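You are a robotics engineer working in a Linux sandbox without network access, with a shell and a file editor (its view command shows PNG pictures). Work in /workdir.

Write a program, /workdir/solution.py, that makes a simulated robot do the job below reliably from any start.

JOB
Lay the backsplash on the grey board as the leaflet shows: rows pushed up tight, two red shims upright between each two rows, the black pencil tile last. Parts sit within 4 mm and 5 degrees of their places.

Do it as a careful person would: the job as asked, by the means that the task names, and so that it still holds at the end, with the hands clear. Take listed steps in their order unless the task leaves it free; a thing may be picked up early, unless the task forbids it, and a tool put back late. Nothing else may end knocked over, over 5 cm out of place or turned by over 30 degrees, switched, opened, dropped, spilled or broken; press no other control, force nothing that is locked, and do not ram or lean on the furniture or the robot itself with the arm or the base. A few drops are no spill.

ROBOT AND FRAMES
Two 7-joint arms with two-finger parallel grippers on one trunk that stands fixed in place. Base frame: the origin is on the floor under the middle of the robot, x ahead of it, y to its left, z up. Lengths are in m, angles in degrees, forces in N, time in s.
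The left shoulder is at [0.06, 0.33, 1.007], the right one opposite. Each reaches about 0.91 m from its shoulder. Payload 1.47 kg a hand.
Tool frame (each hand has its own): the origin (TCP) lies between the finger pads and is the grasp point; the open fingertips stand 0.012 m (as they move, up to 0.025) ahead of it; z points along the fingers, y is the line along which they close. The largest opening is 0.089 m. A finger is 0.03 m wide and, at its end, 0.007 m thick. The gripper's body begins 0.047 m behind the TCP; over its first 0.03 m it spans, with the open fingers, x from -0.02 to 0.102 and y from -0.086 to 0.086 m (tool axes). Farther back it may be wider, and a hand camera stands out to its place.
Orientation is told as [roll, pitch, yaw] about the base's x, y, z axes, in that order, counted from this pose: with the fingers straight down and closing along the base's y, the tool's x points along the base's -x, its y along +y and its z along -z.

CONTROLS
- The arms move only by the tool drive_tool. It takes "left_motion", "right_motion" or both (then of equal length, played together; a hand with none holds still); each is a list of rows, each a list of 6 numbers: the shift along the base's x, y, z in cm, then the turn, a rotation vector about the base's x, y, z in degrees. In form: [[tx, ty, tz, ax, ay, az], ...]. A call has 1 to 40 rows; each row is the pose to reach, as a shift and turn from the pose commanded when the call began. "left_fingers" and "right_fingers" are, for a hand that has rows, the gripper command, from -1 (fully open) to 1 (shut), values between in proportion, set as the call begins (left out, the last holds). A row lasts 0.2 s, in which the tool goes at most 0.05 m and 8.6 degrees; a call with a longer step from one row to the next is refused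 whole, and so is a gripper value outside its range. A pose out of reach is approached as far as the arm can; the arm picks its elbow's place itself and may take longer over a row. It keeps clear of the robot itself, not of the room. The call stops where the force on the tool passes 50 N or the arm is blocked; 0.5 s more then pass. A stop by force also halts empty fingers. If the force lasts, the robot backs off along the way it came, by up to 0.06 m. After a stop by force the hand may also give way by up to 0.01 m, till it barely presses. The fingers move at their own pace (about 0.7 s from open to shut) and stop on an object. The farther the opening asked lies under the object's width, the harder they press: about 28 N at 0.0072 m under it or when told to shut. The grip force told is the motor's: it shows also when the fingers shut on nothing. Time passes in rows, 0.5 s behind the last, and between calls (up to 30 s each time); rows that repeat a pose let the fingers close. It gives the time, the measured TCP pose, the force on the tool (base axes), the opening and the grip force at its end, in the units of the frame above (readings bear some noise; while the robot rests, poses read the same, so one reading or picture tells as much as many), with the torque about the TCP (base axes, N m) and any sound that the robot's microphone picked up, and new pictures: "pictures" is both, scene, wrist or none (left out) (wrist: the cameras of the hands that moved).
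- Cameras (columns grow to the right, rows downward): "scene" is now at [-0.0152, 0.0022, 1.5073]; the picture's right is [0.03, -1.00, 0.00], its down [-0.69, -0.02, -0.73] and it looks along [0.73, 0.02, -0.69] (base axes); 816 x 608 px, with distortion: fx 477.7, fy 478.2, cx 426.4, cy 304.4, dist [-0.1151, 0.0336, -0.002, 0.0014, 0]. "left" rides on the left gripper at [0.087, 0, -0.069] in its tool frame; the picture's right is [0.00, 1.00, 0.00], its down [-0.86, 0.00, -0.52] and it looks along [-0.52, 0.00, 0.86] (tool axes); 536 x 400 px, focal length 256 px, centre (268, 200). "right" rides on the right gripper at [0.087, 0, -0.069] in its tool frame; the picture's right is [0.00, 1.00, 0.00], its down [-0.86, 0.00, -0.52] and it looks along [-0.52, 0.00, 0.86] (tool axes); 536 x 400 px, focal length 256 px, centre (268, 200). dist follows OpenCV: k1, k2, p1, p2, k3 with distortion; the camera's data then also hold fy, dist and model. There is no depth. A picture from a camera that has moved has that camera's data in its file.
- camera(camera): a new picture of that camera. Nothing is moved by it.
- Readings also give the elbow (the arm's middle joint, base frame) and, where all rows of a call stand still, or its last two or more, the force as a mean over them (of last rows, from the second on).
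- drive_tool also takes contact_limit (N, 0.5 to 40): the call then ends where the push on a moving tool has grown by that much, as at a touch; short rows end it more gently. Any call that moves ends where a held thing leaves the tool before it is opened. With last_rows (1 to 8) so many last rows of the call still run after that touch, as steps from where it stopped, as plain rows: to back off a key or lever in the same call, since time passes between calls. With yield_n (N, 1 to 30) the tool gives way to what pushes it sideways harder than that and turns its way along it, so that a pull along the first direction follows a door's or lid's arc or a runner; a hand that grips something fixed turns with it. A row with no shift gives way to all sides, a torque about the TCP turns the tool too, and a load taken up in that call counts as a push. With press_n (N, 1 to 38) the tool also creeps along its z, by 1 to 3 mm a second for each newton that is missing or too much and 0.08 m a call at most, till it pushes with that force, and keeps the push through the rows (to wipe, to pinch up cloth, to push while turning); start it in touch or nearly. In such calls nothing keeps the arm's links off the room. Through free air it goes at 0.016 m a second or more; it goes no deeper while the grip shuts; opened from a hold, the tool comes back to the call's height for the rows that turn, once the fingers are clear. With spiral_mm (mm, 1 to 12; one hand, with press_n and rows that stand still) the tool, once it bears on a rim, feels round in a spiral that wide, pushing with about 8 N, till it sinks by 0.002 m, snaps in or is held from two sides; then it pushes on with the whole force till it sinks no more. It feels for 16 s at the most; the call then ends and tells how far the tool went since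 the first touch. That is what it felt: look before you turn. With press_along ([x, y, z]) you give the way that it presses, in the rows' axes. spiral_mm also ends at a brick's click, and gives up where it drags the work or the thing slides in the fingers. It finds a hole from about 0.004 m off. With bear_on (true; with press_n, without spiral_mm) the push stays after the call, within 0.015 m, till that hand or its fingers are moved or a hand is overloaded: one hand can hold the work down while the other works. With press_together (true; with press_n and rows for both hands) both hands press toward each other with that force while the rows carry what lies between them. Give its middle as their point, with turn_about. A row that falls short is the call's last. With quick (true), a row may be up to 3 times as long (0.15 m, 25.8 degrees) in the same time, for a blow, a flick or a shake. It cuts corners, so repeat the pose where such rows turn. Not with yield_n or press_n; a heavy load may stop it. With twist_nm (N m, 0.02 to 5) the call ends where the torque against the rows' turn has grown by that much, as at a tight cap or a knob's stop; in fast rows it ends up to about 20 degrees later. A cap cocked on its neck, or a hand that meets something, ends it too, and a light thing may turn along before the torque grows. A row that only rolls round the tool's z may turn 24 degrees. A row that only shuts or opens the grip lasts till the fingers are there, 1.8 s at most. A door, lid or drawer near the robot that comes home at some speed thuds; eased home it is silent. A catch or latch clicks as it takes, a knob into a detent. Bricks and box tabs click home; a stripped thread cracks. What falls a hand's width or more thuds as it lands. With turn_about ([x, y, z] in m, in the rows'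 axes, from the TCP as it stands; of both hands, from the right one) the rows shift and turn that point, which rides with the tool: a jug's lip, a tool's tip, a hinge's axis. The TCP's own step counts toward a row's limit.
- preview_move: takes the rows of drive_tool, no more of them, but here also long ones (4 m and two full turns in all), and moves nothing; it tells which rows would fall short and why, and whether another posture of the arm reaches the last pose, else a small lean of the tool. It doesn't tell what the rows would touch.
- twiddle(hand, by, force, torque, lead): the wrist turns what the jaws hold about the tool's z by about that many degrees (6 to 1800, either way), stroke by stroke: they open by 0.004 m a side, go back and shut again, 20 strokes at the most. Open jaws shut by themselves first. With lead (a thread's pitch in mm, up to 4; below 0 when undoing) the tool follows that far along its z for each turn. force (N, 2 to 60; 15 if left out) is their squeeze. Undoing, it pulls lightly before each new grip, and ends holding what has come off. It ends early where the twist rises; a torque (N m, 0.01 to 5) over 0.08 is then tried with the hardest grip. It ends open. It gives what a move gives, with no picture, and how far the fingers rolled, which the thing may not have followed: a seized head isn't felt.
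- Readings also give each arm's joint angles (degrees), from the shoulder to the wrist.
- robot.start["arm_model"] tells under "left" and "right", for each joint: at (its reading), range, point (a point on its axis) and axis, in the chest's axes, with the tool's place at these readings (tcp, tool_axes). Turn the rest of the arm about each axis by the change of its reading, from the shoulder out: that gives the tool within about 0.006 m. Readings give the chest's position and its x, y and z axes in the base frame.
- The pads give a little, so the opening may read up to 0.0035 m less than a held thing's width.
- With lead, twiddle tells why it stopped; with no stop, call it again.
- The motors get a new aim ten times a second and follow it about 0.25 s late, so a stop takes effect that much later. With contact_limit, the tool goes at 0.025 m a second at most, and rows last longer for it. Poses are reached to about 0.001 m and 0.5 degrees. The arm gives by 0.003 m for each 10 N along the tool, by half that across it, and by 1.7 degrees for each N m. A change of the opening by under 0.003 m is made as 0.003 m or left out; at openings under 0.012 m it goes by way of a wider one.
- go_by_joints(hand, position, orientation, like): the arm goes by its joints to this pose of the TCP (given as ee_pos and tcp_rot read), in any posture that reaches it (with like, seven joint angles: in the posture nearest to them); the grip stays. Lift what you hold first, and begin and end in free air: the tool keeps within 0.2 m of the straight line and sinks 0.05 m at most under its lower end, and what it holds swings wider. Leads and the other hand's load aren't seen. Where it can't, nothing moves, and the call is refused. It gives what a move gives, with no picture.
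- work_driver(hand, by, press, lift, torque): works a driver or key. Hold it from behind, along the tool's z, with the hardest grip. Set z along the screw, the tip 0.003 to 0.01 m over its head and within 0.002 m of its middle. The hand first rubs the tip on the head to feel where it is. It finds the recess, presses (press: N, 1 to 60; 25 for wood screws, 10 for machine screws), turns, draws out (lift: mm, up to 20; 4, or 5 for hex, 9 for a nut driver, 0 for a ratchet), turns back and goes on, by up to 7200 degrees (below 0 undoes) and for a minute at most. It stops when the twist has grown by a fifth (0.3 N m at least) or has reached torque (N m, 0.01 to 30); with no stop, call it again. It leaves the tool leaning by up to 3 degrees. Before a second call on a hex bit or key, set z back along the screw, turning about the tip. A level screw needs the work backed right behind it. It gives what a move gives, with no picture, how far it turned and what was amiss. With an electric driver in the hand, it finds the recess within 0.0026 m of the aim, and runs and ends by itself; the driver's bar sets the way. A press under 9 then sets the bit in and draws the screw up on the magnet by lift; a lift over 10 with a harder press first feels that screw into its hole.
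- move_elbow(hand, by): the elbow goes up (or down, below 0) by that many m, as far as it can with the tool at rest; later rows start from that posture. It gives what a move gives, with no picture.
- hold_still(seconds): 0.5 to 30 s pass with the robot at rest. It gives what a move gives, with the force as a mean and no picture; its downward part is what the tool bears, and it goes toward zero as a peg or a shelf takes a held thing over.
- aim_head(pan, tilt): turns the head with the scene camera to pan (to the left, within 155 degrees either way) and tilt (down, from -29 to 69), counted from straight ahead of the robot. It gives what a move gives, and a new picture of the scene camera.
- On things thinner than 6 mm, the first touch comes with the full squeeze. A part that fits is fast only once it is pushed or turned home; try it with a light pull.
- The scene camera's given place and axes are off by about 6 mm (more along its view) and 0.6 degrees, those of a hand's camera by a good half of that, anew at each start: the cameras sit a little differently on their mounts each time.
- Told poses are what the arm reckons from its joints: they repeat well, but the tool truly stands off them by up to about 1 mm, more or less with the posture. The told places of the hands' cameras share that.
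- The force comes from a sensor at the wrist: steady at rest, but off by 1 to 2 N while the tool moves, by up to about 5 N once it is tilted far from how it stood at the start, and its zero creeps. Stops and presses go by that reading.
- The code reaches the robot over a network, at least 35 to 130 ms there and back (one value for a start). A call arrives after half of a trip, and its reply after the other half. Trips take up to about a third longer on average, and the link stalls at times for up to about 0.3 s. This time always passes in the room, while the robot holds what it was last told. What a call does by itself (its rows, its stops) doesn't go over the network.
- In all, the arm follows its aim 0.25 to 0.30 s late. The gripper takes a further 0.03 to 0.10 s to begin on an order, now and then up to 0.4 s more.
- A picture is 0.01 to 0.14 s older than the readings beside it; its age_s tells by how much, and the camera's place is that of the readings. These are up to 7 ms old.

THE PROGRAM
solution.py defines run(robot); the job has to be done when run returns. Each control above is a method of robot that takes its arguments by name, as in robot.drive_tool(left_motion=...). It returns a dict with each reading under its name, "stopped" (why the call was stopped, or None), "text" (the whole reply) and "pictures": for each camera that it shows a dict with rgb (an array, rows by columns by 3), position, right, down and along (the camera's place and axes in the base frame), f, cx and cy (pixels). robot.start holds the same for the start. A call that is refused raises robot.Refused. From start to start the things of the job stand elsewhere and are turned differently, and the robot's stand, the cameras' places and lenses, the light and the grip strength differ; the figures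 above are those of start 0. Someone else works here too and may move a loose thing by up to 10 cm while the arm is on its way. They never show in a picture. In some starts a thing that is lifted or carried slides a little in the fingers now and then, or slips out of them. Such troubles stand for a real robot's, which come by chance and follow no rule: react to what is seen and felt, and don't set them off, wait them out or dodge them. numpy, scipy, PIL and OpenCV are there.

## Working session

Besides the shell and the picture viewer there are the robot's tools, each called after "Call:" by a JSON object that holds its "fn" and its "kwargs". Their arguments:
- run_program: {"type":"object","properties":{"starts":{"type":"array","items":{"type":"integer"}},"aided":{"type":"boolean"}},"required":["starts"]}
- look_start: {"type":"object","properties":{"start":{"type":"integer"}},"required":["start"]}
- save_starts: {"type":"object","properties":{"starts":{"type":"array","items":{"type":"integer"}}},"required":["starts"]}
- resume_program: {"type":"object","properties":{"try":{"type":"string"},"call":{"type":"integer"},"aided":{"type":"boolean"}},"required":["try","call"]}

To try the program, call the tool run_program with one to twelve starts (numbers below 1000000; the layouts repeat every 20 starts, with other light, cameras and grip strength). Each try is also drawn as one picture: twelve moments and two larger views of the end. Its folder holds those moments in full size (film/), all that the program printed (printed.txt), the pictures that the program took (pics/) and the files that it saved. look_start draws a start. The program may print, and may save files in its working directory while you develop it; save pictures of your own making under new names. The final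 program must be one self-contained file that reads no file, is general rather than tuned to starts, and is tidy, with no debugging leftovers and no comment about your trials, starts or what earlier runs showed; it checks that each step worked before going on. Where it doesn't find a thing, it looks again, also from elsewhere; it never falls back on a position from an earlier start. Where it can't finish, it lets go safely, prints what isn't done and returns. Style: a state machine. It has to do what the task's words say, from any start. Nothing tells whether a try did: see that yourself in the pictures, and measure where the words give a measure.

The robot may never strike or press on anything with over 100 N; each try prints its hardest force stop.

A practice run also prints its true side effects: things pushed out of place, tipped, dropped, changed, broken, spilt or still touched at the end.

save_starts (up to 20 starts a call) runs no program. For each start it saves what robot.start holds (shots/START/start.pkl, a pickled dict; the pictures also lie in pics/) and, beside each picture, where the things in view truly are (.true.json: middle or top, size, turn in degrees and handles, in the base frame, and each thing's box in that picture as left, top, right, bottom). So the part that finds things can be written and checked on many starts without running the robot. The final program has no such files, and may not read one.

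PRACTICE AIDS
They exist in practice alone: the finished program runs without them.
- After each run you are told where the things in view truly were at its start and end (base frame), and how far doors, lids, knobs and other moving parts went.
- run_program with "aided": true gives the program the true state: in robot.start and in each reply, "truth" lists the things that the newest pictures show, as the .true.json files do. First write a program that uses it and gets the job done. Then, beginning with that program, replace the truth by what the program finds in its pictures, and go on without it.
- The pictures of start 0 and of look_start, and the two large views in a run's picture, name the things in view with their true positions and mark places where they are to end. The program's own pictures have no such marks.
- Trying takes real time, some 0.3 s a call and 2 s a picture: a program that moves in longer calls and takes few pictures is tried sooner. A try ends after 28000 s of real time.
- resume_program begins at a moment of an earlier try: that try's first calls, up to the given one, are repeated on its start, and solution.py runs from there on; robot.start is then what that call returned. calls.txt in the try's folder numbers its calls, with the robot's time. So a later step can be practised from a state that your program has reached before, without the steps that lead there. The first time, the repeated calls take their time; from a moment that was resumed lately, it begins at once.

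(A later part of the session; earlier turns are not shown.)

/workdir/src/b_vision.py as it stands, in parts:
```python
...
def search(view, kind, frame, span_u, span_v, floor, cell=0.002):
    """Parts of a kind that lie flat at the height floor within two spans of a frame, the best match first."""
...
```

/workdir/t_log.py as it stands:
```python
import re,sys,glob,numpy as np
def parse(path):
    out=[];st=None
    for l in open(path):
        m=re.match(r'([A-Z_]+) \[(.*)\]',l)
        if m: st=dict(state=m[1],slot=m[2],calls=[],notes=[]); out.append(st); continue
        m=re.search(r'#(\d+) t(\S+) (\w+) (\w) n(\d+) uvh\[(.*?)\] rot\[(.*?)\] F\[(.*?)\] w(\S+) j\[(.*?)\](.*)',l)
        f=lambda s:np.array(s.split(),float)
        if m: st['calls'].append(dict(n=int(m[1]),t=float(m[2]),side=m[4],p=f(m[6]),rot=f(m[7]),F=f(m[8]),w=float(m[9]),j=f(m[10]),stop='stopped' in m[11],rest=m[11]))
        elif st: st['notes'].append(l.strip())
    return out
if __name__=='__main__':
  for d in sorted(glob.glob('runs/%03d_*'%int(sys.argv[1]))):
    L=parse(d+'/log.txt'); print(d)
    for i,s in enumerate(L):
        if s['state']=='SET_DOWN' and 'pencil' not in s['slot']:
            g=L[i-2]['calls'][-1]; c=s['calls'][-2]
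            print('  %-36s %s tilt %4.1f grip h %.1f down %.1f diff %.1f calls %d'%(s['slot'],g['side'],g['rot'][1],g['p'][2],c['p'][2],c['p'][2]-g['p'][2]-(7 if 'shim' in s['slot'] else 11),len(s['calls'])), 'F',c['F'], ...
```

```bash
cd /workdir && cat > sb.sh <<'E'
#!/bin/bash
# sb.sh RUN START CALL BEFORE AFTER
sed -E 's/ j\[[^]]*\]//; s/ +/ /g; s/contact_limit/cl/; s/stopped in row ([0-9]+) \([a-z ]*\)/@\1/; s/ t[0-9.]+ drive//' /workdir/runs/$(printf %03d $1)_start$2/log.txt | grep -v "^CHOOSE\| loose \| check " | cut -c1-150 | grep -m1 -B$4 -A$5 -- "#$3 "
E
chmod +x sb.sh; ./sb.sh 12 26 47 9 22; echo; ./sb.sh 12 28 163 9 16; echo; ./sb.sh 12 29 165 9 16; echo;  ./sb.sh 12 29 265 5 16
```

```text
 TRUE white tile [36. 79.2 5.3] -90.0 tilt 0
 laid white tile uvh [35.6 80.7 5. ] rpy [ 0. 0. 90.] m1.00 err [10.6 -1.8 0. ]
APPROACH [green tile of row 1 at -28 mm]
 #44 l n21 uvh[-168. 459.6 268.8] rot[ 0.1 0.2 179.8] F[0.3 0.5 0. ] w0.0545 
 #45 r n12 uvh[ 46.6 -298.1 77.6] rot[ 0.1 -0.2 -177.4] F[-0.9 0.3 0.1] w0.0800 PIC 
 TRUE green tile [ 47.2 -298.9 -5.7] 2.0 tilt 0
 seen green tile uvh [ 46.5 -297.7 -6. ] rpy [0. 0. 2.4] m1.00 ('right', array([2.5453, 0. ]), 0.018)
GRIP [green tile of row 1 at -28 mm]
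 #46 r n5 uvh[ 46.3 -297.6 26. ] rot[ 0.1 -0.2 -177.4] F[-0.9 0.5 0.1] w0.0608 
 #47 r n6 uvh[ 46.9 -297.8 19.9] rot[ 0. -0.2 -177.4] F[-0.5 0.5 0.5] w0.0612 cl=4.0 @5: TOUCH
 SETBACK the fingers met something beside the green tile
RECOVER [green tile of row 1 at -28 mm]
 #48 r n3 uvh[ 46.2 -297.7 70. ] rot[ 0.1 -0.2 -177.4] F[-0.5 0.3 0. ] w0.0608 
SURVEY [green tile of row 1 at -28 mm]
 #49 r n14 uvh[-170.1 -380.5 269.4] rot[ -0.1 0.1 -179.6] F[-0.3 0.2 -0.1] w0.0608 
 #50 camera
APPROACH [green tile of row 1 at -28 mm]
 #51 r n11 uvh[ -7.1 -273.8 77.7] rot[ 0. 0.2 -176.4] F[-0.8 0.3 0.2] w0.0800 PIC 
 TRUE green tile [ -7.7 -275.7 -5.7] 3.0 tilt 0
 seen green tile uvh [ -8.7 -273.6 -6. ] rpy [0. 0. 3.2] m1.00 ('right', array([3.3354, 0. ]), 0.018)
GRIP [green tile of row 1 at -28 mm]
 #52 r n5 uvh[ -9.5 -272.6 25.1] rot[ 0. 0. -176.4] F[-0.5 0. -0.1] w0.0608 
 #53 r n6 uvh[ -8.5 -273.5 15.1] rot[ 0. 0. -176.5] F[-0.8 0. 0.1] w0.0608 cl=4.0 
 #54 r n4 uvh[ -8.5 -273.5 15.1] rot[ 0. 0. -176.5] F[-0.5 0.2 0.2] w0.0500 
 held green tile uvh [ -8.7 -273.5 -6. ] rpy [0. 0. 3.2] m0.00 in tool [-0.2 0. 21.1] [0. 0. 0.2]
CARRY [green tile of row 1 at -28 mm]
 #55 r n21 uvh[ 36.1 -27.8 78.1] rot[ -0.1 -0.2 -90. ] F[-0.5 0.4 -1. ] w0.0500 PIC 
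 TRUE green tile [ 36.8 -27.8 57.3] 90.0 tilt 0
 held green tile uvh [ 36.1 -25.5 58.1] rpy [ 0.4 0.9 89.9] m0.00 in tool [ 2.4 0. 20. ] [ 0.3 -0.7 0. ]
SET_DOWN [green tile of row 1 at -28 mm]
 #56 r n3 uvh[ 35.9 -30.7 78.1] rot[ 0. 0.5 -89.7] F[-0.9 0.2 -1.2] w0.0500 
 #57 r n3 uvh[ 35.9 -30.5 40. ] rot[ 0. 0.5 -89.7] F[-0.7 0.3 -1.4] w0.0500 

 #159 l n5 uvh[ 85. 0.3 149.6] rot[ 0.5 20.1 -179.7] F[-0.1 0. 0. ] w0.0000 PIC 
 TRUE white tile [78.9 28.4 5.1] -90.0 tilt 0
APPROACH [blue tile of row 3 at +82 mm]
 #160 l n16 uvh[-20.5 360.2 269.5] rot[ 0.2 0.2 -179.9] F[ 0. 0. -0.2] w0.0000 
 #161 r n12 uvh[ 195.3 -381.1 76.9] rot[ -0.4 0.2 -163.4] F[ 0. -0.3 0.2] w0.0800 PIC 
 TRUE blue tile [ 194.7 -380.7 -5.9] 17.0 tilt 0
 seen blue tile uvh [ 194.5 -381.3 -6. ] rpy [ 0. 0. 16.7] m1.00 ('right', array([16.6742, 0. ]), 0.018)
GRIP [blue tile of row 3 at +82 mm]
 #162 r n5 uvh[ 194.7 -381.5 26.1] rot[ -0.4 0.2 -163.4] F[ 0.2 -0.5 0.2] w0.0608 
 #163 r n6 uvh[ 194.8 -382.3 20.2] rot[ -0.3 0.2 -163.4] F[-0.1 -0.3 0.6] w0.0608 cl=4.0 @5: TOUCH
 SETBACK the fingers met something beside the blue tile
RECOVER [blue tile of row 3 at +82 mm]
 #164 r n3 uvh[ 194.1 -381.3 70.6] rot[ -0.4 0.2 -163.4] F[ 0. -0.2 -0.5] w0.0608 
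SURVEY [blue tile of row 3 at +82 mm]
 #165 r n14 uvh[ -20.6 -479.7 268.8] rot[ -0.4 0.2 -179.9] F[ 0.1 -0.3 0. ] w0.0608 
 #166 camera
APPROACH [blue tile of row 3 at +82 mm]
 #167 r n12 uvh[ 182.9 -439. 77. ] rot[ -0.3 0.2 -165.1] F[-0.1 -0.3 0.1] w0.0800 PIC 
 TRUE blue tile [ 181.7 -439.7 -5.9] 15.0 tilt 0
 seen blue tile uvh [ 182. -439.7 -6. ] rpy [ 0. 0. 15.2] m1.00 ('right', array([15.2698, 0. ]), 0.018)
GRIP [blue tile of row 3 at +82 mm]
 #168 r n5 uvh[ 181.2 -439.6 25.5] rot[ -0.3 0.2 -164.6] F[ 0.4 -0.4 0.1] w0.0608 
 #169 r n6 uvh[ 181.7 -440.1 14.3] rot[ -0.3 0.2 -164.6] F[ 0.2 -0.6 0.3] w0.0608 cl=4.0 
 #170 r n4 uvh[ 181.9 -440.1 14.5] rot[ -0.3 0.2 -164.6] F[-0.2 -0.6 0.3] w0.0500 
 held blue tile uvh [ 182. -439.9 -6. ] rpy [ 0. 0. 15.2] m0.00 in tool [ 0.1 -0. 20.6] [-0.3 -0.2 0.1]
CARRY [blue tile of row 3 at +82 mm]

 TRUE white tile [78.5 26.6 5.2] -90.0 tilt 0
APPROACH [blue tile of row 3 at +82 mm]
 #161 l n17 uvh[-19.7 410.2 269. ] rot[ 0.4 0.3 -179.9] F[ 0.1 -0.4 -0.1] w0.0000 
 #162 r n12 uvh[ 197.8 -407.2 77.3] rot[ -0.1 -0.2 -171.9] F[0.3 0.1 0.3] w0.0802 PIC 
 TRUE blue tile [ 196.5 -407.6 -5.8] 8.0 tilt 0
 seen blue tile uvh [ 196.9 -408.3 -6. ] rpy [0. 0. 8.] m1.00 ('right', array([8.1578, 0. ]), 0.018)
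GRIP [blue tile of row 3 at +82 mm]
 #163 r n5 uvh[ 196.4 -408.8 25.3] rot[ -0.1 -0.2 -171.9] F[0.3 0.3 0.1] w0.0608 
 #164 r n6 uvh[ 196.6 -408. 13.8] rot[ -0.1 -0.2 -171.9] F[0.7 0.1 0. ] w0.0608 cl=4.0 
 #165 r n4 uvh[ 196.8 -408.1 14.3] rot[ -0.1 -0.2 -171.9] F[ 0.2 0.3 -0.2] w0.0000 
 SETBACK the fingers missed the blue tile
RECOVER [blue tile of row 3 at +82 mm]
 #166 r n4 uvh[ 196.8 -408.1 14.2] rot[ -0.1 -0.2 -171.9] F[ 0.3 0.3 -0.3] w0.0042 
 #167 r n3 uvh[ 197. -408.4 65.2] rot[ -0.1 -0.1 -171.9] F[ 0.6 0.4 -0.5] w0.0042 
SURVEY [blue tile of row 3 at +82 mm]
 #168 r n13 uvh[ -22. -429.8 268.8] rot[ 0. -0.1 -179.9] F[0.3 0.1 0. ] w0.0042 
 #169 camera
APPROACH [blue tile of row 3 at +82 mm]
 #170 r n9 uvh[ 36.5 -377.4 77.3] rot[ -0.1 -0.3 160.5] F[0.6 0.6 0. ] w0.0794 PIC 
 TRUE blue tile [ 35.6 -378.3 -5.8] -20.0 tilt 0
 seen blue tile uvh [ 36.2 -378.2 -6. ] rpy [ 0. 0. -19.8] m1.00 ('right', array([-19.6325, 0. ]), 0.018)
GRIP [blue tile of row 3 at +82 mm]
 #171 r n5 uvh[ 36.3 -377.8 25.6] rot[ -0.1 -0.3 160.5] F[ 0.7 -0.1 -0.4] w0.0608 
 #172 r n6 uvh[ 36.3 -378.4 15. ] rot[ -0.1 -0.3 160.5] F[0.6 0.2 0.2] w0.0608 cl=4.0 
 #173 r n4 uvh[ 36.2 -378.4 15. ] rot[ -0.1 -0.3 160.1] F[-0.9 0.3 1.6] w0.0502 
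 held blue tile uvh [ 36.2 -378.3 -6. ] rpy [ 0. 0. -19.8] m0.00 in tool [ 0. -0. 21.] [-0.1 0.3 -0.3]

 #262 l n5 uvh[224.4 407.5 25.7] rot[ 0.3 0.2 -173. ] F[ 0.3 -0.3 0.2] w0.0608 
 #263 l n6 uvh[224.9 408.1 14.8] rot[ 0.2 0.3 -173. ] F[ 0.4 -0.3 0.2] w0.0608 cl=4.0 
 #264 l n4 uvh[224.9 408. 15.1] rot[ 0.3 0.3 -173.1] F[ 0.3 -0.2 0.1] w0.0502 
 held white half tile uvh [224.8 407.9 -6. ] rpy [0. 0. 6.6] m0.00 in tool [-0.2 0. 21. ] [ 0.3 -0.3 0.2]
CARRY [white half tile of row 4 at +110 mm]
 #265 l n23 uvh[223.9 402.6 77.8] rot[ 0.3 0.4 -174.7] F[ 0.4 -0.2 -0.2] w0.0011 PIC @5: the held thing left the tool
 TRUE white half tile [224.3 409.3 -5.8] 3.0 tilt 0
 SETBACK the left arm was stopped: @5: the held thing left the tool; the commanded pose is now the measured one
RECOVER [white half tile of row 4 at +110 mm]
 #266 l n4 uvh[223.8 402.6 77.8] rot[ 0.3 0.3 -174.7] F[ 0.5 0. -0.1] w0.0061 
 #267 l n3 uvh[223.8 402.6 128. ] rot[ 0.3 0.3 -174.7] F[ 0.3 -0.4 -0.6] w0.0061 
SURVEY [white half tile of row 4 at +110 mm]
 #268 l n12 uvh[-19.9 409.9 269.4] rot[ 0.5 0.4 -179.7] F[0.6 0. 0. ] w0.0061 
 #269 camera
APPROACH [white half tile of row 4 at +110 mm]
 #270 l n13 uvh[225.7 410.8 77.6] rot[ 0.4 0.2 -177.5] F[ 0.3 -0.1 0.1] w0.0794 PIC 
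 TRUE white half tile [224.3 409.3 -5.8] 3.0 tilt 0
 seen white half tile uvh [224.5 410.3 -6. ] rpy [0. 0. 2.9] m1.00 ('left', array([2.9757, 0. ]), 0.018)
GRIP [white half tile of row 4 at +110 mm]
 #271 l n5 uvh[224.4 410.3 25.4] rot[ 0.4 0.2 -177. ] F[ 0.4 -0.1 0. ] w0.0604 
 #272 l n6 uvh[224.2 410.3 14.5] rot[ 0.4 0.2 -177. ] F[ 0.5 -0.3 -0.1] w0.0604 cl=4.0 
 #273 l n4 uvh[224.3 410.2 14.7] rot[ 0.4 0.3 -177. ] F[ 0.5 -0.2 -0.1] w0.0502 
```

```bash
cd /workdir && ./sb.sh 12 24 234 8 22; echo; ./sb.sh 12 24 325 3 12; echo; ./sb.sh 12 27 168 4 36
```

```text
 TRUE tile shim [293.9 291.3 12.9] -90.0 tilt 0
 seen shim uvh [294.9 290. 13. ] rpy [ 0. 0. 90.] m0.97 ('left', array([-90.1348, 0. ]), 0.018)
GRIP [shim of row 3 at +110 mm]
 #231 l n21 uvh[294.6 289.6 61.7] rot[-0.3 0.3 89.4] F[-0.2 -0.1 -0.3] w0.0152 
 #232 l n10 uvh[294.5 289.8 40.4] rot[-0.3 0.3 89.4] F[-0.1 -0.1 -0.5] w0.0152 cl=4.0 
 #233 l n4 uvh[294.6 289.8 40.6] rot[-0.4 0.3 89.4] F[ 0. 0.2 -0.1] w0.0044 
 held shim uvh [294.8 290. 13. ] rpy [ 0. 0. -90.] m0.00 in tool [-0.4 -0. 27.6] [-0.4 -0.3 -0.5]
CARRY [shim of row 3 at +110 mm]
 #234 l n14 uvh[289. 284.2 99.6] rot[-0.4 0.4 89.4] F[ 0.1 0. -0.4] w0.0000 @5: the held thing left the tool
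 SETBACK the left arm was stopped: @5: the held thing left the tool; the commanded pose is now the measured one
RECOVER [shim of row 3 at +110 mm]
 #235 l n4 uvh[288.9 284.2 99.6] rot[-0.4 0.3 89.4] F[-0.2 0.1 -0.4] w0.0040 
 #236 l n3 uvh[289. 284.2 150. ] rot[-0.4 0.4 89.4] F[ 0.1 0. -0.3] w0.0040 
SURVEY [shim of row 3 at +110 mm]
 #237 l n19 uvh[-22. 510.4 269. ] rot[ -0.3 0.2 179.6] F[-0.1 0.4 -0.3] w0.0040 
 #238 camera
 cpu 1.7
APPROACH [shim of row 3 at +110 mm]
 #239 l n17 uvh[292.6 290.7 92.4] rot[ -0.6 20.3 179.6] F[0.4 0. 0.3] w0.0560 PIC 
 TRUE tile shim [292.9 292.3 12.9] -90.0 tilt 2
 seen shim uvh [294.1 291.5 13. ] rpy [ 0. 0. 90.] m1.00 ('left', array([-90.1348, 0. ]), 0.018)
GRIP [shim of row 3 at +110 mm]
 #240 l n21 uvh[294.5 291.2 62.2] rot[-0.4 0.5 89.4] F[-0.2 0.1 -0.4] w0.0148 
 #241 l n10 uvh[294.3 292.3 39.9] rot[-0.4 0.5 89.4] F[ 0.1 0.1 -0.3] w0.0148 cl=4.0 
 #242 l n4 uvh[294. 291.2 40.3] rot[-0.4 0.5 89.4] F[-0.2 0.2 0. ] w0.0044 
 held shim uvh [294.2 291.5 13. ] rpy [ 0. 0. -90.] m0.00 in tool [-0.6 0. 27.2] [-0.4 -0.5 -0.5]
CARRY [shim of row 3 at +110 mm]
 #243 l n14 uvh[107.5 109.3 99.5] rot[-0.4 0.9 89.4] F[-0.2 0.5 -0.6] w0.0044 
 held shim uvh [107.7 109.5 72.2] rpy [ -0. -0.4 -90. ] m0.00 in tool [-0.6 0. 27.2] [-0.4 -0.5 -0.5]
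SET_DOWN [shim of row 3 at +110 mm]
 #244 l n1 uvh[107.8 109.5 99.5] rot[-0.4 0.9 89.5] F[ 0. 0.2 -0.6] w0.0044 

 #324 l n4 uvh[294.9 352.5 40.3] rot[ 0.1 -0.2 90. ] F[-0.6 0.4 -0.1] w0.0044 
 held shim uvh [294.8 352.2 13. ] rpy [ 0. 0. -90.] m0.00 in tool [ 0.4 -0. 27.3] [0.1 0.2 0.1]
CARRY [shim of row 4 at +110 mm]
 #325 l n14 uvh[285.8 334.3 99.7] rot[ 0. -0.2 89.9] F[-0.1 0.1 -0.4] w0.0000 @5: the held thing left the tool
 SETBACK the left arm was stopped: @5: the held thing left the tool; the commanded pose is now the measured one
RECOVER [shim of row 4 at +110 mm]
 #326 l n4 uvh[286. 334.2 99.4] rot[ 0.1 -0.2 90.1] F[-0.2 0.6 -0.8] w0.0040 
 #327 l n3 uvh[285.9 334.4 149.4] rot[ 0.1 -0.2 90.1] F[-0.3 0.4 -0.6] w0.0040 
SURVEY [shim of row 4 at +110 mm]
 #328 l n19 uvh[-21.3 510.8 269.2] rot[ 0.1 0. 180. ] F[-0.2 0.2 -0.6] w0.0040 
 #329 camera
APPROACH [shim of row 4 at +110 mm]
 #330 l n14 uvh[264.2 401.8 89. ] rot[ -0.2 -0.3 -179.9] F[-0.2 0.5 -0.5] w0.0560 PIC 
 TRUE tile shim [287.6 423.2 -9.1] 6.0 tilt 90
 SETBACK the shim is not where it was
RECOVER [shim of row 4 at +110 mm]

 #166 r n6 uvh[ 41.1 -377.6 14.9] rot[ -0.3 0.1 -173.7] F[ 0.3 -0.4 -0.1] w0.0608 cl=4.0 
 #167 r n4 uvh[ 41. -377.5 15. ] rot[ -0.3 0.1 -173.7] F[-0.4 -0.1 0.1] w0.0500 
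 held blue tile uvh [ 41. -377.4 -6. ] rpy [0. 0. 6.7] m0.00 in tool [ 0. 0. 21.] [-0.3 -0.1 -0.2]
CARRY [blue tile of row 3 at +82 mm]
 #168 r n30 uvh[139.1 24.5 77.4] rot[ -0.5 0.2 -95.5] F[ 0.1 0.3 -0.2] w0.0000 PIC @26: the held thing left the tool
 SETBACK the right arm was stopped: @26: the held thing left the tool; the commanded pose is now the measured one
RECOVER [blue tile of row 3 at +82 mm]
 #169 r n4 uvh[139.6 24.7 77.4] rot[ -0.4 0.2 -95.6] F[ 0.3 -0.4 -0.3] w0.0040 
 #170 r n3 uvh[139.8 23.8 127.7] rot[ -0.4 0.2 -95.6] F[ 0.1 0. -0.2] w0.0040 
SURVEY [blue tile of row 3 at +82 mm]
 #171 r n21 uvh[-120.3 -429.7 268.3] rot[ -0.6 0.3 179.8] F[ 0.6 0.1 -0.1] w0.0040 
 #172 camera
APPROACH [blue tile of row 3 at +82 mm]
 #173 r n15 uvh[ 198. -410.9 77.4] rot[ -0.5 0.1 -160.2] F[ 0.3 -0.1 0. ] w0.0800 PIC 
 TRUE blue tile [ 198.4 -411.5 -6.1] 20.0 tilt 0
 seen blue tile uvh [ 197.8 -412.2 -6. ] rpy [ 0. 0. 20.2] m0.99 ('right', array([20.0566, 0. ]), 0.018)
GRIP [blue tile of row 3 at +82 mm]
 #174 r n5 uvh[ 197.7 -411.9 25.8] rot[ -0.6 0.1 -160.2] F[ 0.7 -0.1 -0.5] w0.0608 
 #175 r n6 uvh[ 197. -411.7 14.1] rot[ -0.6 0.1 -160.2] F[ 0.1 -0.3 0.1] w0.0608 cl=4.0 
 #176 r n4 uvh[ 197.8 -411.9 14.6] rot[ -0.6 0.2 -160.2] F[ 0.9 -0.4 -0.2] w0.0500 
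 held blue tile uvh [ 197.7 -411.7 -6. ] rpy [ 0. 0. 20.2] m0.00 in tool [-0.1 0. 20.6] [-0.6 -0.2 -0.3]
CARRY [blue tile of row 3 at +82 mm]
 #177 r n22 uvh[140.2 83. 77.7] rot[ -0.2 0.5 -90.3] F[ 0.1 -0.2 -1.3] w0.0500 PIC 
 TRUE blue tile [140.4 84.4 56.9] 90.0 tilt 1
 held blue tile uvh [140.1 83. 57.1] rpy [-0.4 -0.3 90.1] m0.00 in tool [-0.1 0. 20.6] [-0.6 -0.2 -0.3]
SET_DOWN [blue tile of row 3 at +82 mm]
 #178 r n3 uvh[140.2 79.3 77.6] rot[ -0.7 0. -90.3] F[ 0.3 -0.3 -1.3] w0.0500 
 #179 r n3 uvh[139.9 78.8 41.2] rot[ -0.4 0.3 -90.3] F[ 0.2 -0.1 -1.4] w0.0500 
 #180 r n9 uvh[140.1 79.3 35.5] rot[ -0.5 0.2 -90.3] F[0. 0. 0.2] w0.0500 cl=3.0 @7: TOUCH
 #181 r n5 uvh[143.4 78.8 40.8] rot[ -0.4 0.3 -90.3] F[ 0.1 -0.2 -1.4] w0.0500 
 #182 r n9 uvh[143.3 79. 35.5] rot[ -0.5 0.2 -90.3] F[0.3 0.1 0.2] w0.0500 cl=3.0 @6: TOUCH
 #183 r n5 uvh[140.2 82. 40.3] rot[ -0.4 0.3 -90.3] F[ 0.3 -0.6 -1.3] w0.0500 
 #184 r n9 uvh[140.4 81.8 35.5] rot[ -0.5 0.2 -90.3] F[ 0.3 -0.3 0.1] w0.0500 cl=3.0 @7: TOUCH
 #185 r n5 uvh[139.9 76.3 40.6] rot[ -0.4 0.3 -90.3] F[ 0.3 -0.2 -1.3] w0.0500 
 #186 r n9 uvh[140.5 76.7 35.3] rot[ -0.5 0.2 -90.3] F[ 0.2 -0.4 0.4] w0.0500 cl=3.0 @7: TOUCH
 #187 r n5 uvh[143.4 84.3 40.6] rot[ -0.4 0.3 -90.3] F[ 0.4 -0.3 -1.3] w0.0500 
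 #188 r n9 uvh[144.1 84.7 33.5] rot[ -0.5 0.4 -90.3] F[ 0.1 -0.1 0. ] w0.0500 cl=3.0 @8: TOUCH
 #189 r n5 uvh[143.3 74. 40.5] rot[ -0.4 0.3 -90.3] F[ 0.2 -0.3 -1.1] w0.0500 
 #190 r n9 uvh[143.5 74.3 35.3] rot[ -0.5 0.3 -90.3] F[0.4 0.1 0.1] w0.0500 cl=3.0 @7: TOUCH
 SETBACK the blue tile does not go into its place
RECOVER [blue tile of row 3 at +82 mm]
```

```bash
cd /workdir && cat > t_slide.py <<'E'
from t_log import *
for d in sorted(sum((glob.glob('runs/%03d_*'%int(a)) for a in sys.argv[1:]),[])):
    L=parse(d+'/log.txt'); out=[]; lean=[]
    def tr(s,name):
        r=[]
        for n in s['notes']:
            m=re.match(r'TRUE (.*?) \[(.*?)\] (\S+) tilt (\d+)',n)
            if m and m[1].replace('tile shim','shim')==name: r.append((np.array(m[2].split(),float),float(m[3]),int(m[4])))
        return r
    for i,s in enumerate(L):
        name=s['slot'].split(' of ')[0]
        if s['state']=='CARRY' and 'shim' not in name and L[i-1]['state']=='GRIP' and not s['calls'][-1]['stop']:
            a,b=tr(L[i-2],name),tr(s,name)
            if not a or not b: continue
            g=L[i-1]['calls'][-1]; c=s['calls'][-1]
            def loc(t,c):
                h=np.radians(c['rot'][2]-180); d=t[0]-c['p']; return np.array([d[0]*np.cos(h)+d[1]*np.sin(h),d[2]])
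            b=max(b,key=lambda t:t[0][2]); e=loc(b,c)-loc(a[0],g)
            m=[re.search(r'in tool \[(.*?)\]',n) for n in L[i-1]['notes']+s['notes'] if n.startswith('held')]
            f=np.array(m[1][1].split(),float)-np.array(m[0][1].split(),float)
            if abs(e).max()>1.6 or b[2]>1 or abs(f).max()>0: out.append('%s#%d x%.1f z%.1f tilt%d fit x%.1f z%.1f'%(name[:7],c['n'],*e,b[2],f[0],-f[2]))
        if s['state']=='INSPECT' and name=='shim':
            t=tr(s,name); l=[n for n in s['notes'] if n.startswith('laid')]
            lean.append('%s/%s'%(t[0][2] if t else '-',re.search(r'rpy \[\s*(\S+)',l[0])[1]))
    print(d[5:],'; '.join(out)); print('     lean',' '.join(lean))
E
python3 t_slide.py 11 12; ./sb.sh 12 21 345 0 30 | grep -v TRUE;  grep -h "check pencil" runs/012*/log.txt
```

```text
011_start0 white t#36 x-0.2 z0.1 tilt0 fit x3.3 z1.3; green t#49 x0.2 z0.5 tilt0 fit x2.2 z1.2; green h#80 x1.6 z-0.1 tilt0 fit x3.2 z0.5; white t#104 x-0.3 z-0.2 tilt0 fit x3.2 z1.5; blue ti#168 x-0.4 z0.3 tilt0 fit x2.2 z0.4; green h#180 x0.8 z0.1 tilt1 fit x3.4 z0.8; white t#193 x0.5 z0.7 tilt0 fit x3.4 z1.2
     lean 16/-14.7 9/10.8 14/-14.1 2/1.2 -/-0.9 -/1.8
011_start19 white t#36 x1.3 z0.0 tilt0 fit x3.3 z0.9; green t#50 x0.4 z0.3 tilt0 fit x1.7 z1.0; green h#79 x0.7 z-0.3 tilt0 fit x3.8 z0.5; white t#91 x1.1 z0.3 tilt0 fit x1.5 z0.6; white t#103 x1.3 z-0.4 tilt0 fit x3.2 z0.9; green h#179 x-0.7 z0.4 tilt0 fit x2.7 z0.9; white t#193 x0.8 z0.4 tilt0 fit x1.1 z0.6; white h#258 x1.8 z0.3 tilt1 fit x1.6 z0.4; white t#277 x1.2 z-0.4 tilt0 fit x1.4 z-0.1
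     lean 18/-16.8 3/-2.2 13/-12.5 2/-1.1 -/0.3 -/-18.4
011_start7 green t#49 x0.4 z-6.3 tilt0 fit x-0.4 z-4.8
     lean 20/-21.8 -/-19. 22/-23. 0/-0.3 3/5. -/2.2
012_start21 white t#37 x-0.2 z0.3 tilt0 fit x1.3 z1.5; white t#91 x-0.0 z0.5 tilt0 fit x1.6 z1.4
     lean -/-20.2 17/-12.6 1/0.1 1/2. 15/-16.6 -/-12.
012_start23 green h#79 x-0.3 z0.1 tilt0 fit x2.9 z0.8; white t#91 x-0.5 z0.2 tilt0 fit x2.7 z1.1; white t#103 x-1.4 z-0.4 tilt0 fit x2.3 z0.6; blue ti#168 x0.4 z0.0 tilt0 fit x1.6 z0.8; green h#180 x0.2 z0.2 tilt0 fit x2.3 z1.1
     lean 1/1.1 -/-9.3 15/-13.2 1/0.5 1/-0.2 -/-16.5
012_start24 white t#36 x-0.7 z-0.2 tilt0 fit x1.9 z1.6; green h#79 x0.6 z-0.1 tilt0 fit x3.0 z1.0; white t#91 x0.1 z0.4 tilt0 fit x2.7 z1.5; white t#103 x0.5 z0.3 tilt0 fit x3.8 z1.5; blue ti#168 x0.5 z-3.6 tilt1 fit x0.9 z-2.8; green h#180 x0.6 z0.2 tilt0 fit x3.1 z0.4; white t#289 x-0.0 z-0.4 tilt0 fit x3.3 z1.3
     lean 1/0.7 -/1.8 17/-14.2 17/20.2
012_start25 blue ha#23 x0.1 z0.8 tilt0 fit x1.8 z1.0; white t#36 x-0.6 z0.1 tilt0 fit x2.9 z0.5; green t#49 x0.6 z-0.1 tilt0 fit x3.0 z0.9; green h#80 x-0.4 z0.1 tilt0 fit x4.9 z1.0; white t#92 x-0.7 z-0.1 tilt0 fit x2.9 z0.4; white t#104 x-1.1 z0.6 tilt0 fit x5.1 z1.4; green h#181 x0.3 z-0.3 tilt1 fit x3.4 z1.0; white t#195 x-0.5 z-0.2 tilt0 fit x2.5 z0.1; white h#260 x0.1 z0.0 tilt0 fit x2.1 z0.1; white t#272 x-0.8 z-0.3 tilt0 fit x2.5 z-0.5
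     lean 12/-9.1 4/1.6 12/-10.9 1/-0.2 -/0.5 -/-0.5
012_start26 green t#55 x-0.7 z0.0 tilt0 fit x2.6 z1.1; green h#86 x0.4 z-0.6 tilt0 fit x4.2 z0.4; white t#110 x0.1 z0.2 tilt0 fit x3.5 z1.2; blue ti#175 x-0.4 z0.3 tilt0 fit x1.9 z0.5; green h#187 x0.2 z0.3 tilt0 fit x2.4 z1.1; blue ti#292 x-0.9 z0.6 tilt0 fit x2.4 z0.7
     lean 15/-11.7 4/-1.5 11/-10.8 1/-0.4 -/-0.1 -/-16.7
012_start27 white t#91 x-0.1 z-0.2 tilt0 fit x1.4 z1.4
     lean 1/1.2 -/-19.4
012_start28 white t#36 x-0.7 z0.4 tilt0 fit x1.6 z0.7; green h#183 x0.7 z0.2 tilt0 fit x2.2 z1.4; white t#274 x0.4 z0.6 tilt1 fit x1.9 z0.9
     lean 18/-19.6 -/-15.9 1/2.9 15/-13.5 15/18.1 -/-21.6
012_start29 green h#186 x-0.1 z0.0 tilt0 fit x2.1 z0.4
     lean 19/-16.2 -/-0.3 19/-17.2 14/-14.6 19/-18.3 -/1.5
 #345 r n16 uvh[ 110. -201.8 77.7] rot[ 0.2 -0.3 176.5] F[0.3 0.2 0.3] w0.0460 PIC 
 seen pencil tile uvh [ 113.4 -202.8 -3. ] rpy [ 0. 0. -3.] m1.00 ('right', array([-3.1434, 0. ]), 0.018)
GRIP [pencil tile of row 5 at +0 mm]
 #346 r n5 uvh[ 113.1 -202.6 34.3] rot[ 0.3 -0.4 176.5] F[0.3 0.4 0. ] w0.0268 
 #347 r n8 uvh[ 113.3 -203.4 18.3] rot[ 0.2 -0.3 176.5] F[0.3 0.2 0.1] w0.0268 cl=4.0 
 #348 r n4 uvh[ 113.3 -203.4 18.4] rot[ 0.2 -0.3 176.5] F[0.1 0.1 0.2] w0.0160 
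 held pencil tile uvh [ 113.3 -203.4 -3. ] rpy [ 0. 0. -3.] m0.00 in tool [ 0.1 -0. 21.4] [ 0.2 0.3 -0.4]
CARRY [pencil tile of row 5 at +0 mm]
 #349 r n31 uvh[232.6 0. 81.6] rot[ 0.2 -0.4 -90.5] F[ 0.2 0.3 -1. ] w0.0160 
 held pencil tile uvh [232.6 0. 60.2] rpy [ 0. 0.1 90. ] m0.00 in tool [ 0.1 -0. 21.4] [ 0.2 0.3 -0.4]
SET_DOWN [pencil tile of row 5 at +0 mm]
 #350 r n5 uvh[232.7 -10.1 66.3] rot[ 0.2 -5.5 -90.6] F[ 0.4 0.3 -0.8] w0.0160 
 #351 r n30 uvh[232.8 -9.6 40. ] rot[ 0.2 -4.8 -90.6] F[ 0.4 0.6 -0.1] w0.0160 cl=3.0 @21: TOUCH
 #352 r n3 uvh[231.7 -10.1 43.1] rot[ 0.2 -5.6 -90.5] F[ 0.4 0.2 -1. ] w0.0160 
 #353 r n36 uvh[232.6 4.5 43. ] rot[ 0.2 -5.6 -90.5] F[ 0.1 -0.5 -0.7] w0.0160 cl=2.5 @18: TOUCH
 #354 r n1 uvh[232.6 4.5 42.7] rot[ 0.2 -5.6 -90.5] F[ 0.3 0. -0.8] w0.0160 
 #355 r n11 uvh[231.9 1.9 32.6] rot[ 0.1 -1.2 -90.5] F[ 0.6 0. -0.8] w0.0160 cl=3.0 
 #356 r n13 uvh[232.2 2.1 31.9] rot[ 0.1 -1.3 -90.5] F[ 0.2 0.4 -1. ] w0.0160 cl=3.0 @4: TOUCH
 #357 r n4 uvh[232.3 2.1 31.5] rot[ 0.2 -1.2 -90.5] F[0.2 0.4 0.1] w0.0203 
INSPECT [pencil tile of row 5 at +0 mm]
 #358 r n5 uvh[232.1 2.4 91.9] rot[ 0.2 -1.2 -90.5] F[0.2 0.4 0.4] w0.0203 PIC 
 laid pencil tile uvh [231.9 -1.4 8. ] rpy [ 0. 0. 89.6] m0.92 err [10.7 -1.4 -0.4]
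PUSH [pencil tile of row 5 at +0 mm]
 #359 r n25 uvh[ -18.9 -529.6 269.2] rot[ 0.2 -0.3 179.9] F[0.3 0.5 0.3] w0.0203 
 #360 l n18 uvh[256.9 -0.4 80.3] rot[ 0.4 10.2 180. ] F[-1.8 -0.4 -0.3] w0.0699 
 #361 l n3 uvh[256.7 -0.1 39.3] rot[ 0.4 10.2 180. ] F[-1.7 -0.3 0. ] w0.0699 
 #362 l n6 uvh[256.9 0.1 24.2] rot[ 0.3 10.2 180. ] F[-1.6 -0.2 0. ] w0.0699 cl=4.0 
 #363 l n30 uvh[242.1 0. 25.3] rot[ 0.4 10.6 180. ] F[ 0.3 -0.3 0.7] w0.0699 cl=5.0 @29: TOUCH
 #364 l n5 uvh[245.1 0. 76.4] rot[ 0.3 10.4 179.9] F[-2. -0.5 -0.2] w0.0699 
 laid pencil tile uvh [222.1 0. 8. ] rpy [ 0. 0. 90.] m0.00 err [0.9 0. 0. ]
CHECK [pencil tile of row 5 at +0 mm]
  check pencil tile uvh [222.5   0.8   8. ] rpy [ 0.   0.  90.1] m1.00 err [1.3 0.8 0.1]
  check pencil tile uvh [222.2   1.1   8. ] rpy [ 0.  0. 90.] m0.96 err [1.  1.1 0. ]
  check pencil tile uvh [221.5   1.1   8. ] rpy [ 0.   0.  90.1] m1.00 err [0.3 1.1 0.1]
  check pencil tile uvh [221.5   0.1   8. ] rpy [ 0.  0. 90.] m1.00 err [ 0.3  0.1 -0. ]
  check pencil tile uvh [222.3   0.9   8. ] rpy [ 0.   0.  89.7] m0.95 err [ 1.1  0.9 -0.3]
  check pencil tile uvh [222.    0.8   8. ] rpy [ 0.   0.  90.1] m1.00 err [0.8 0.8 0.1]
```

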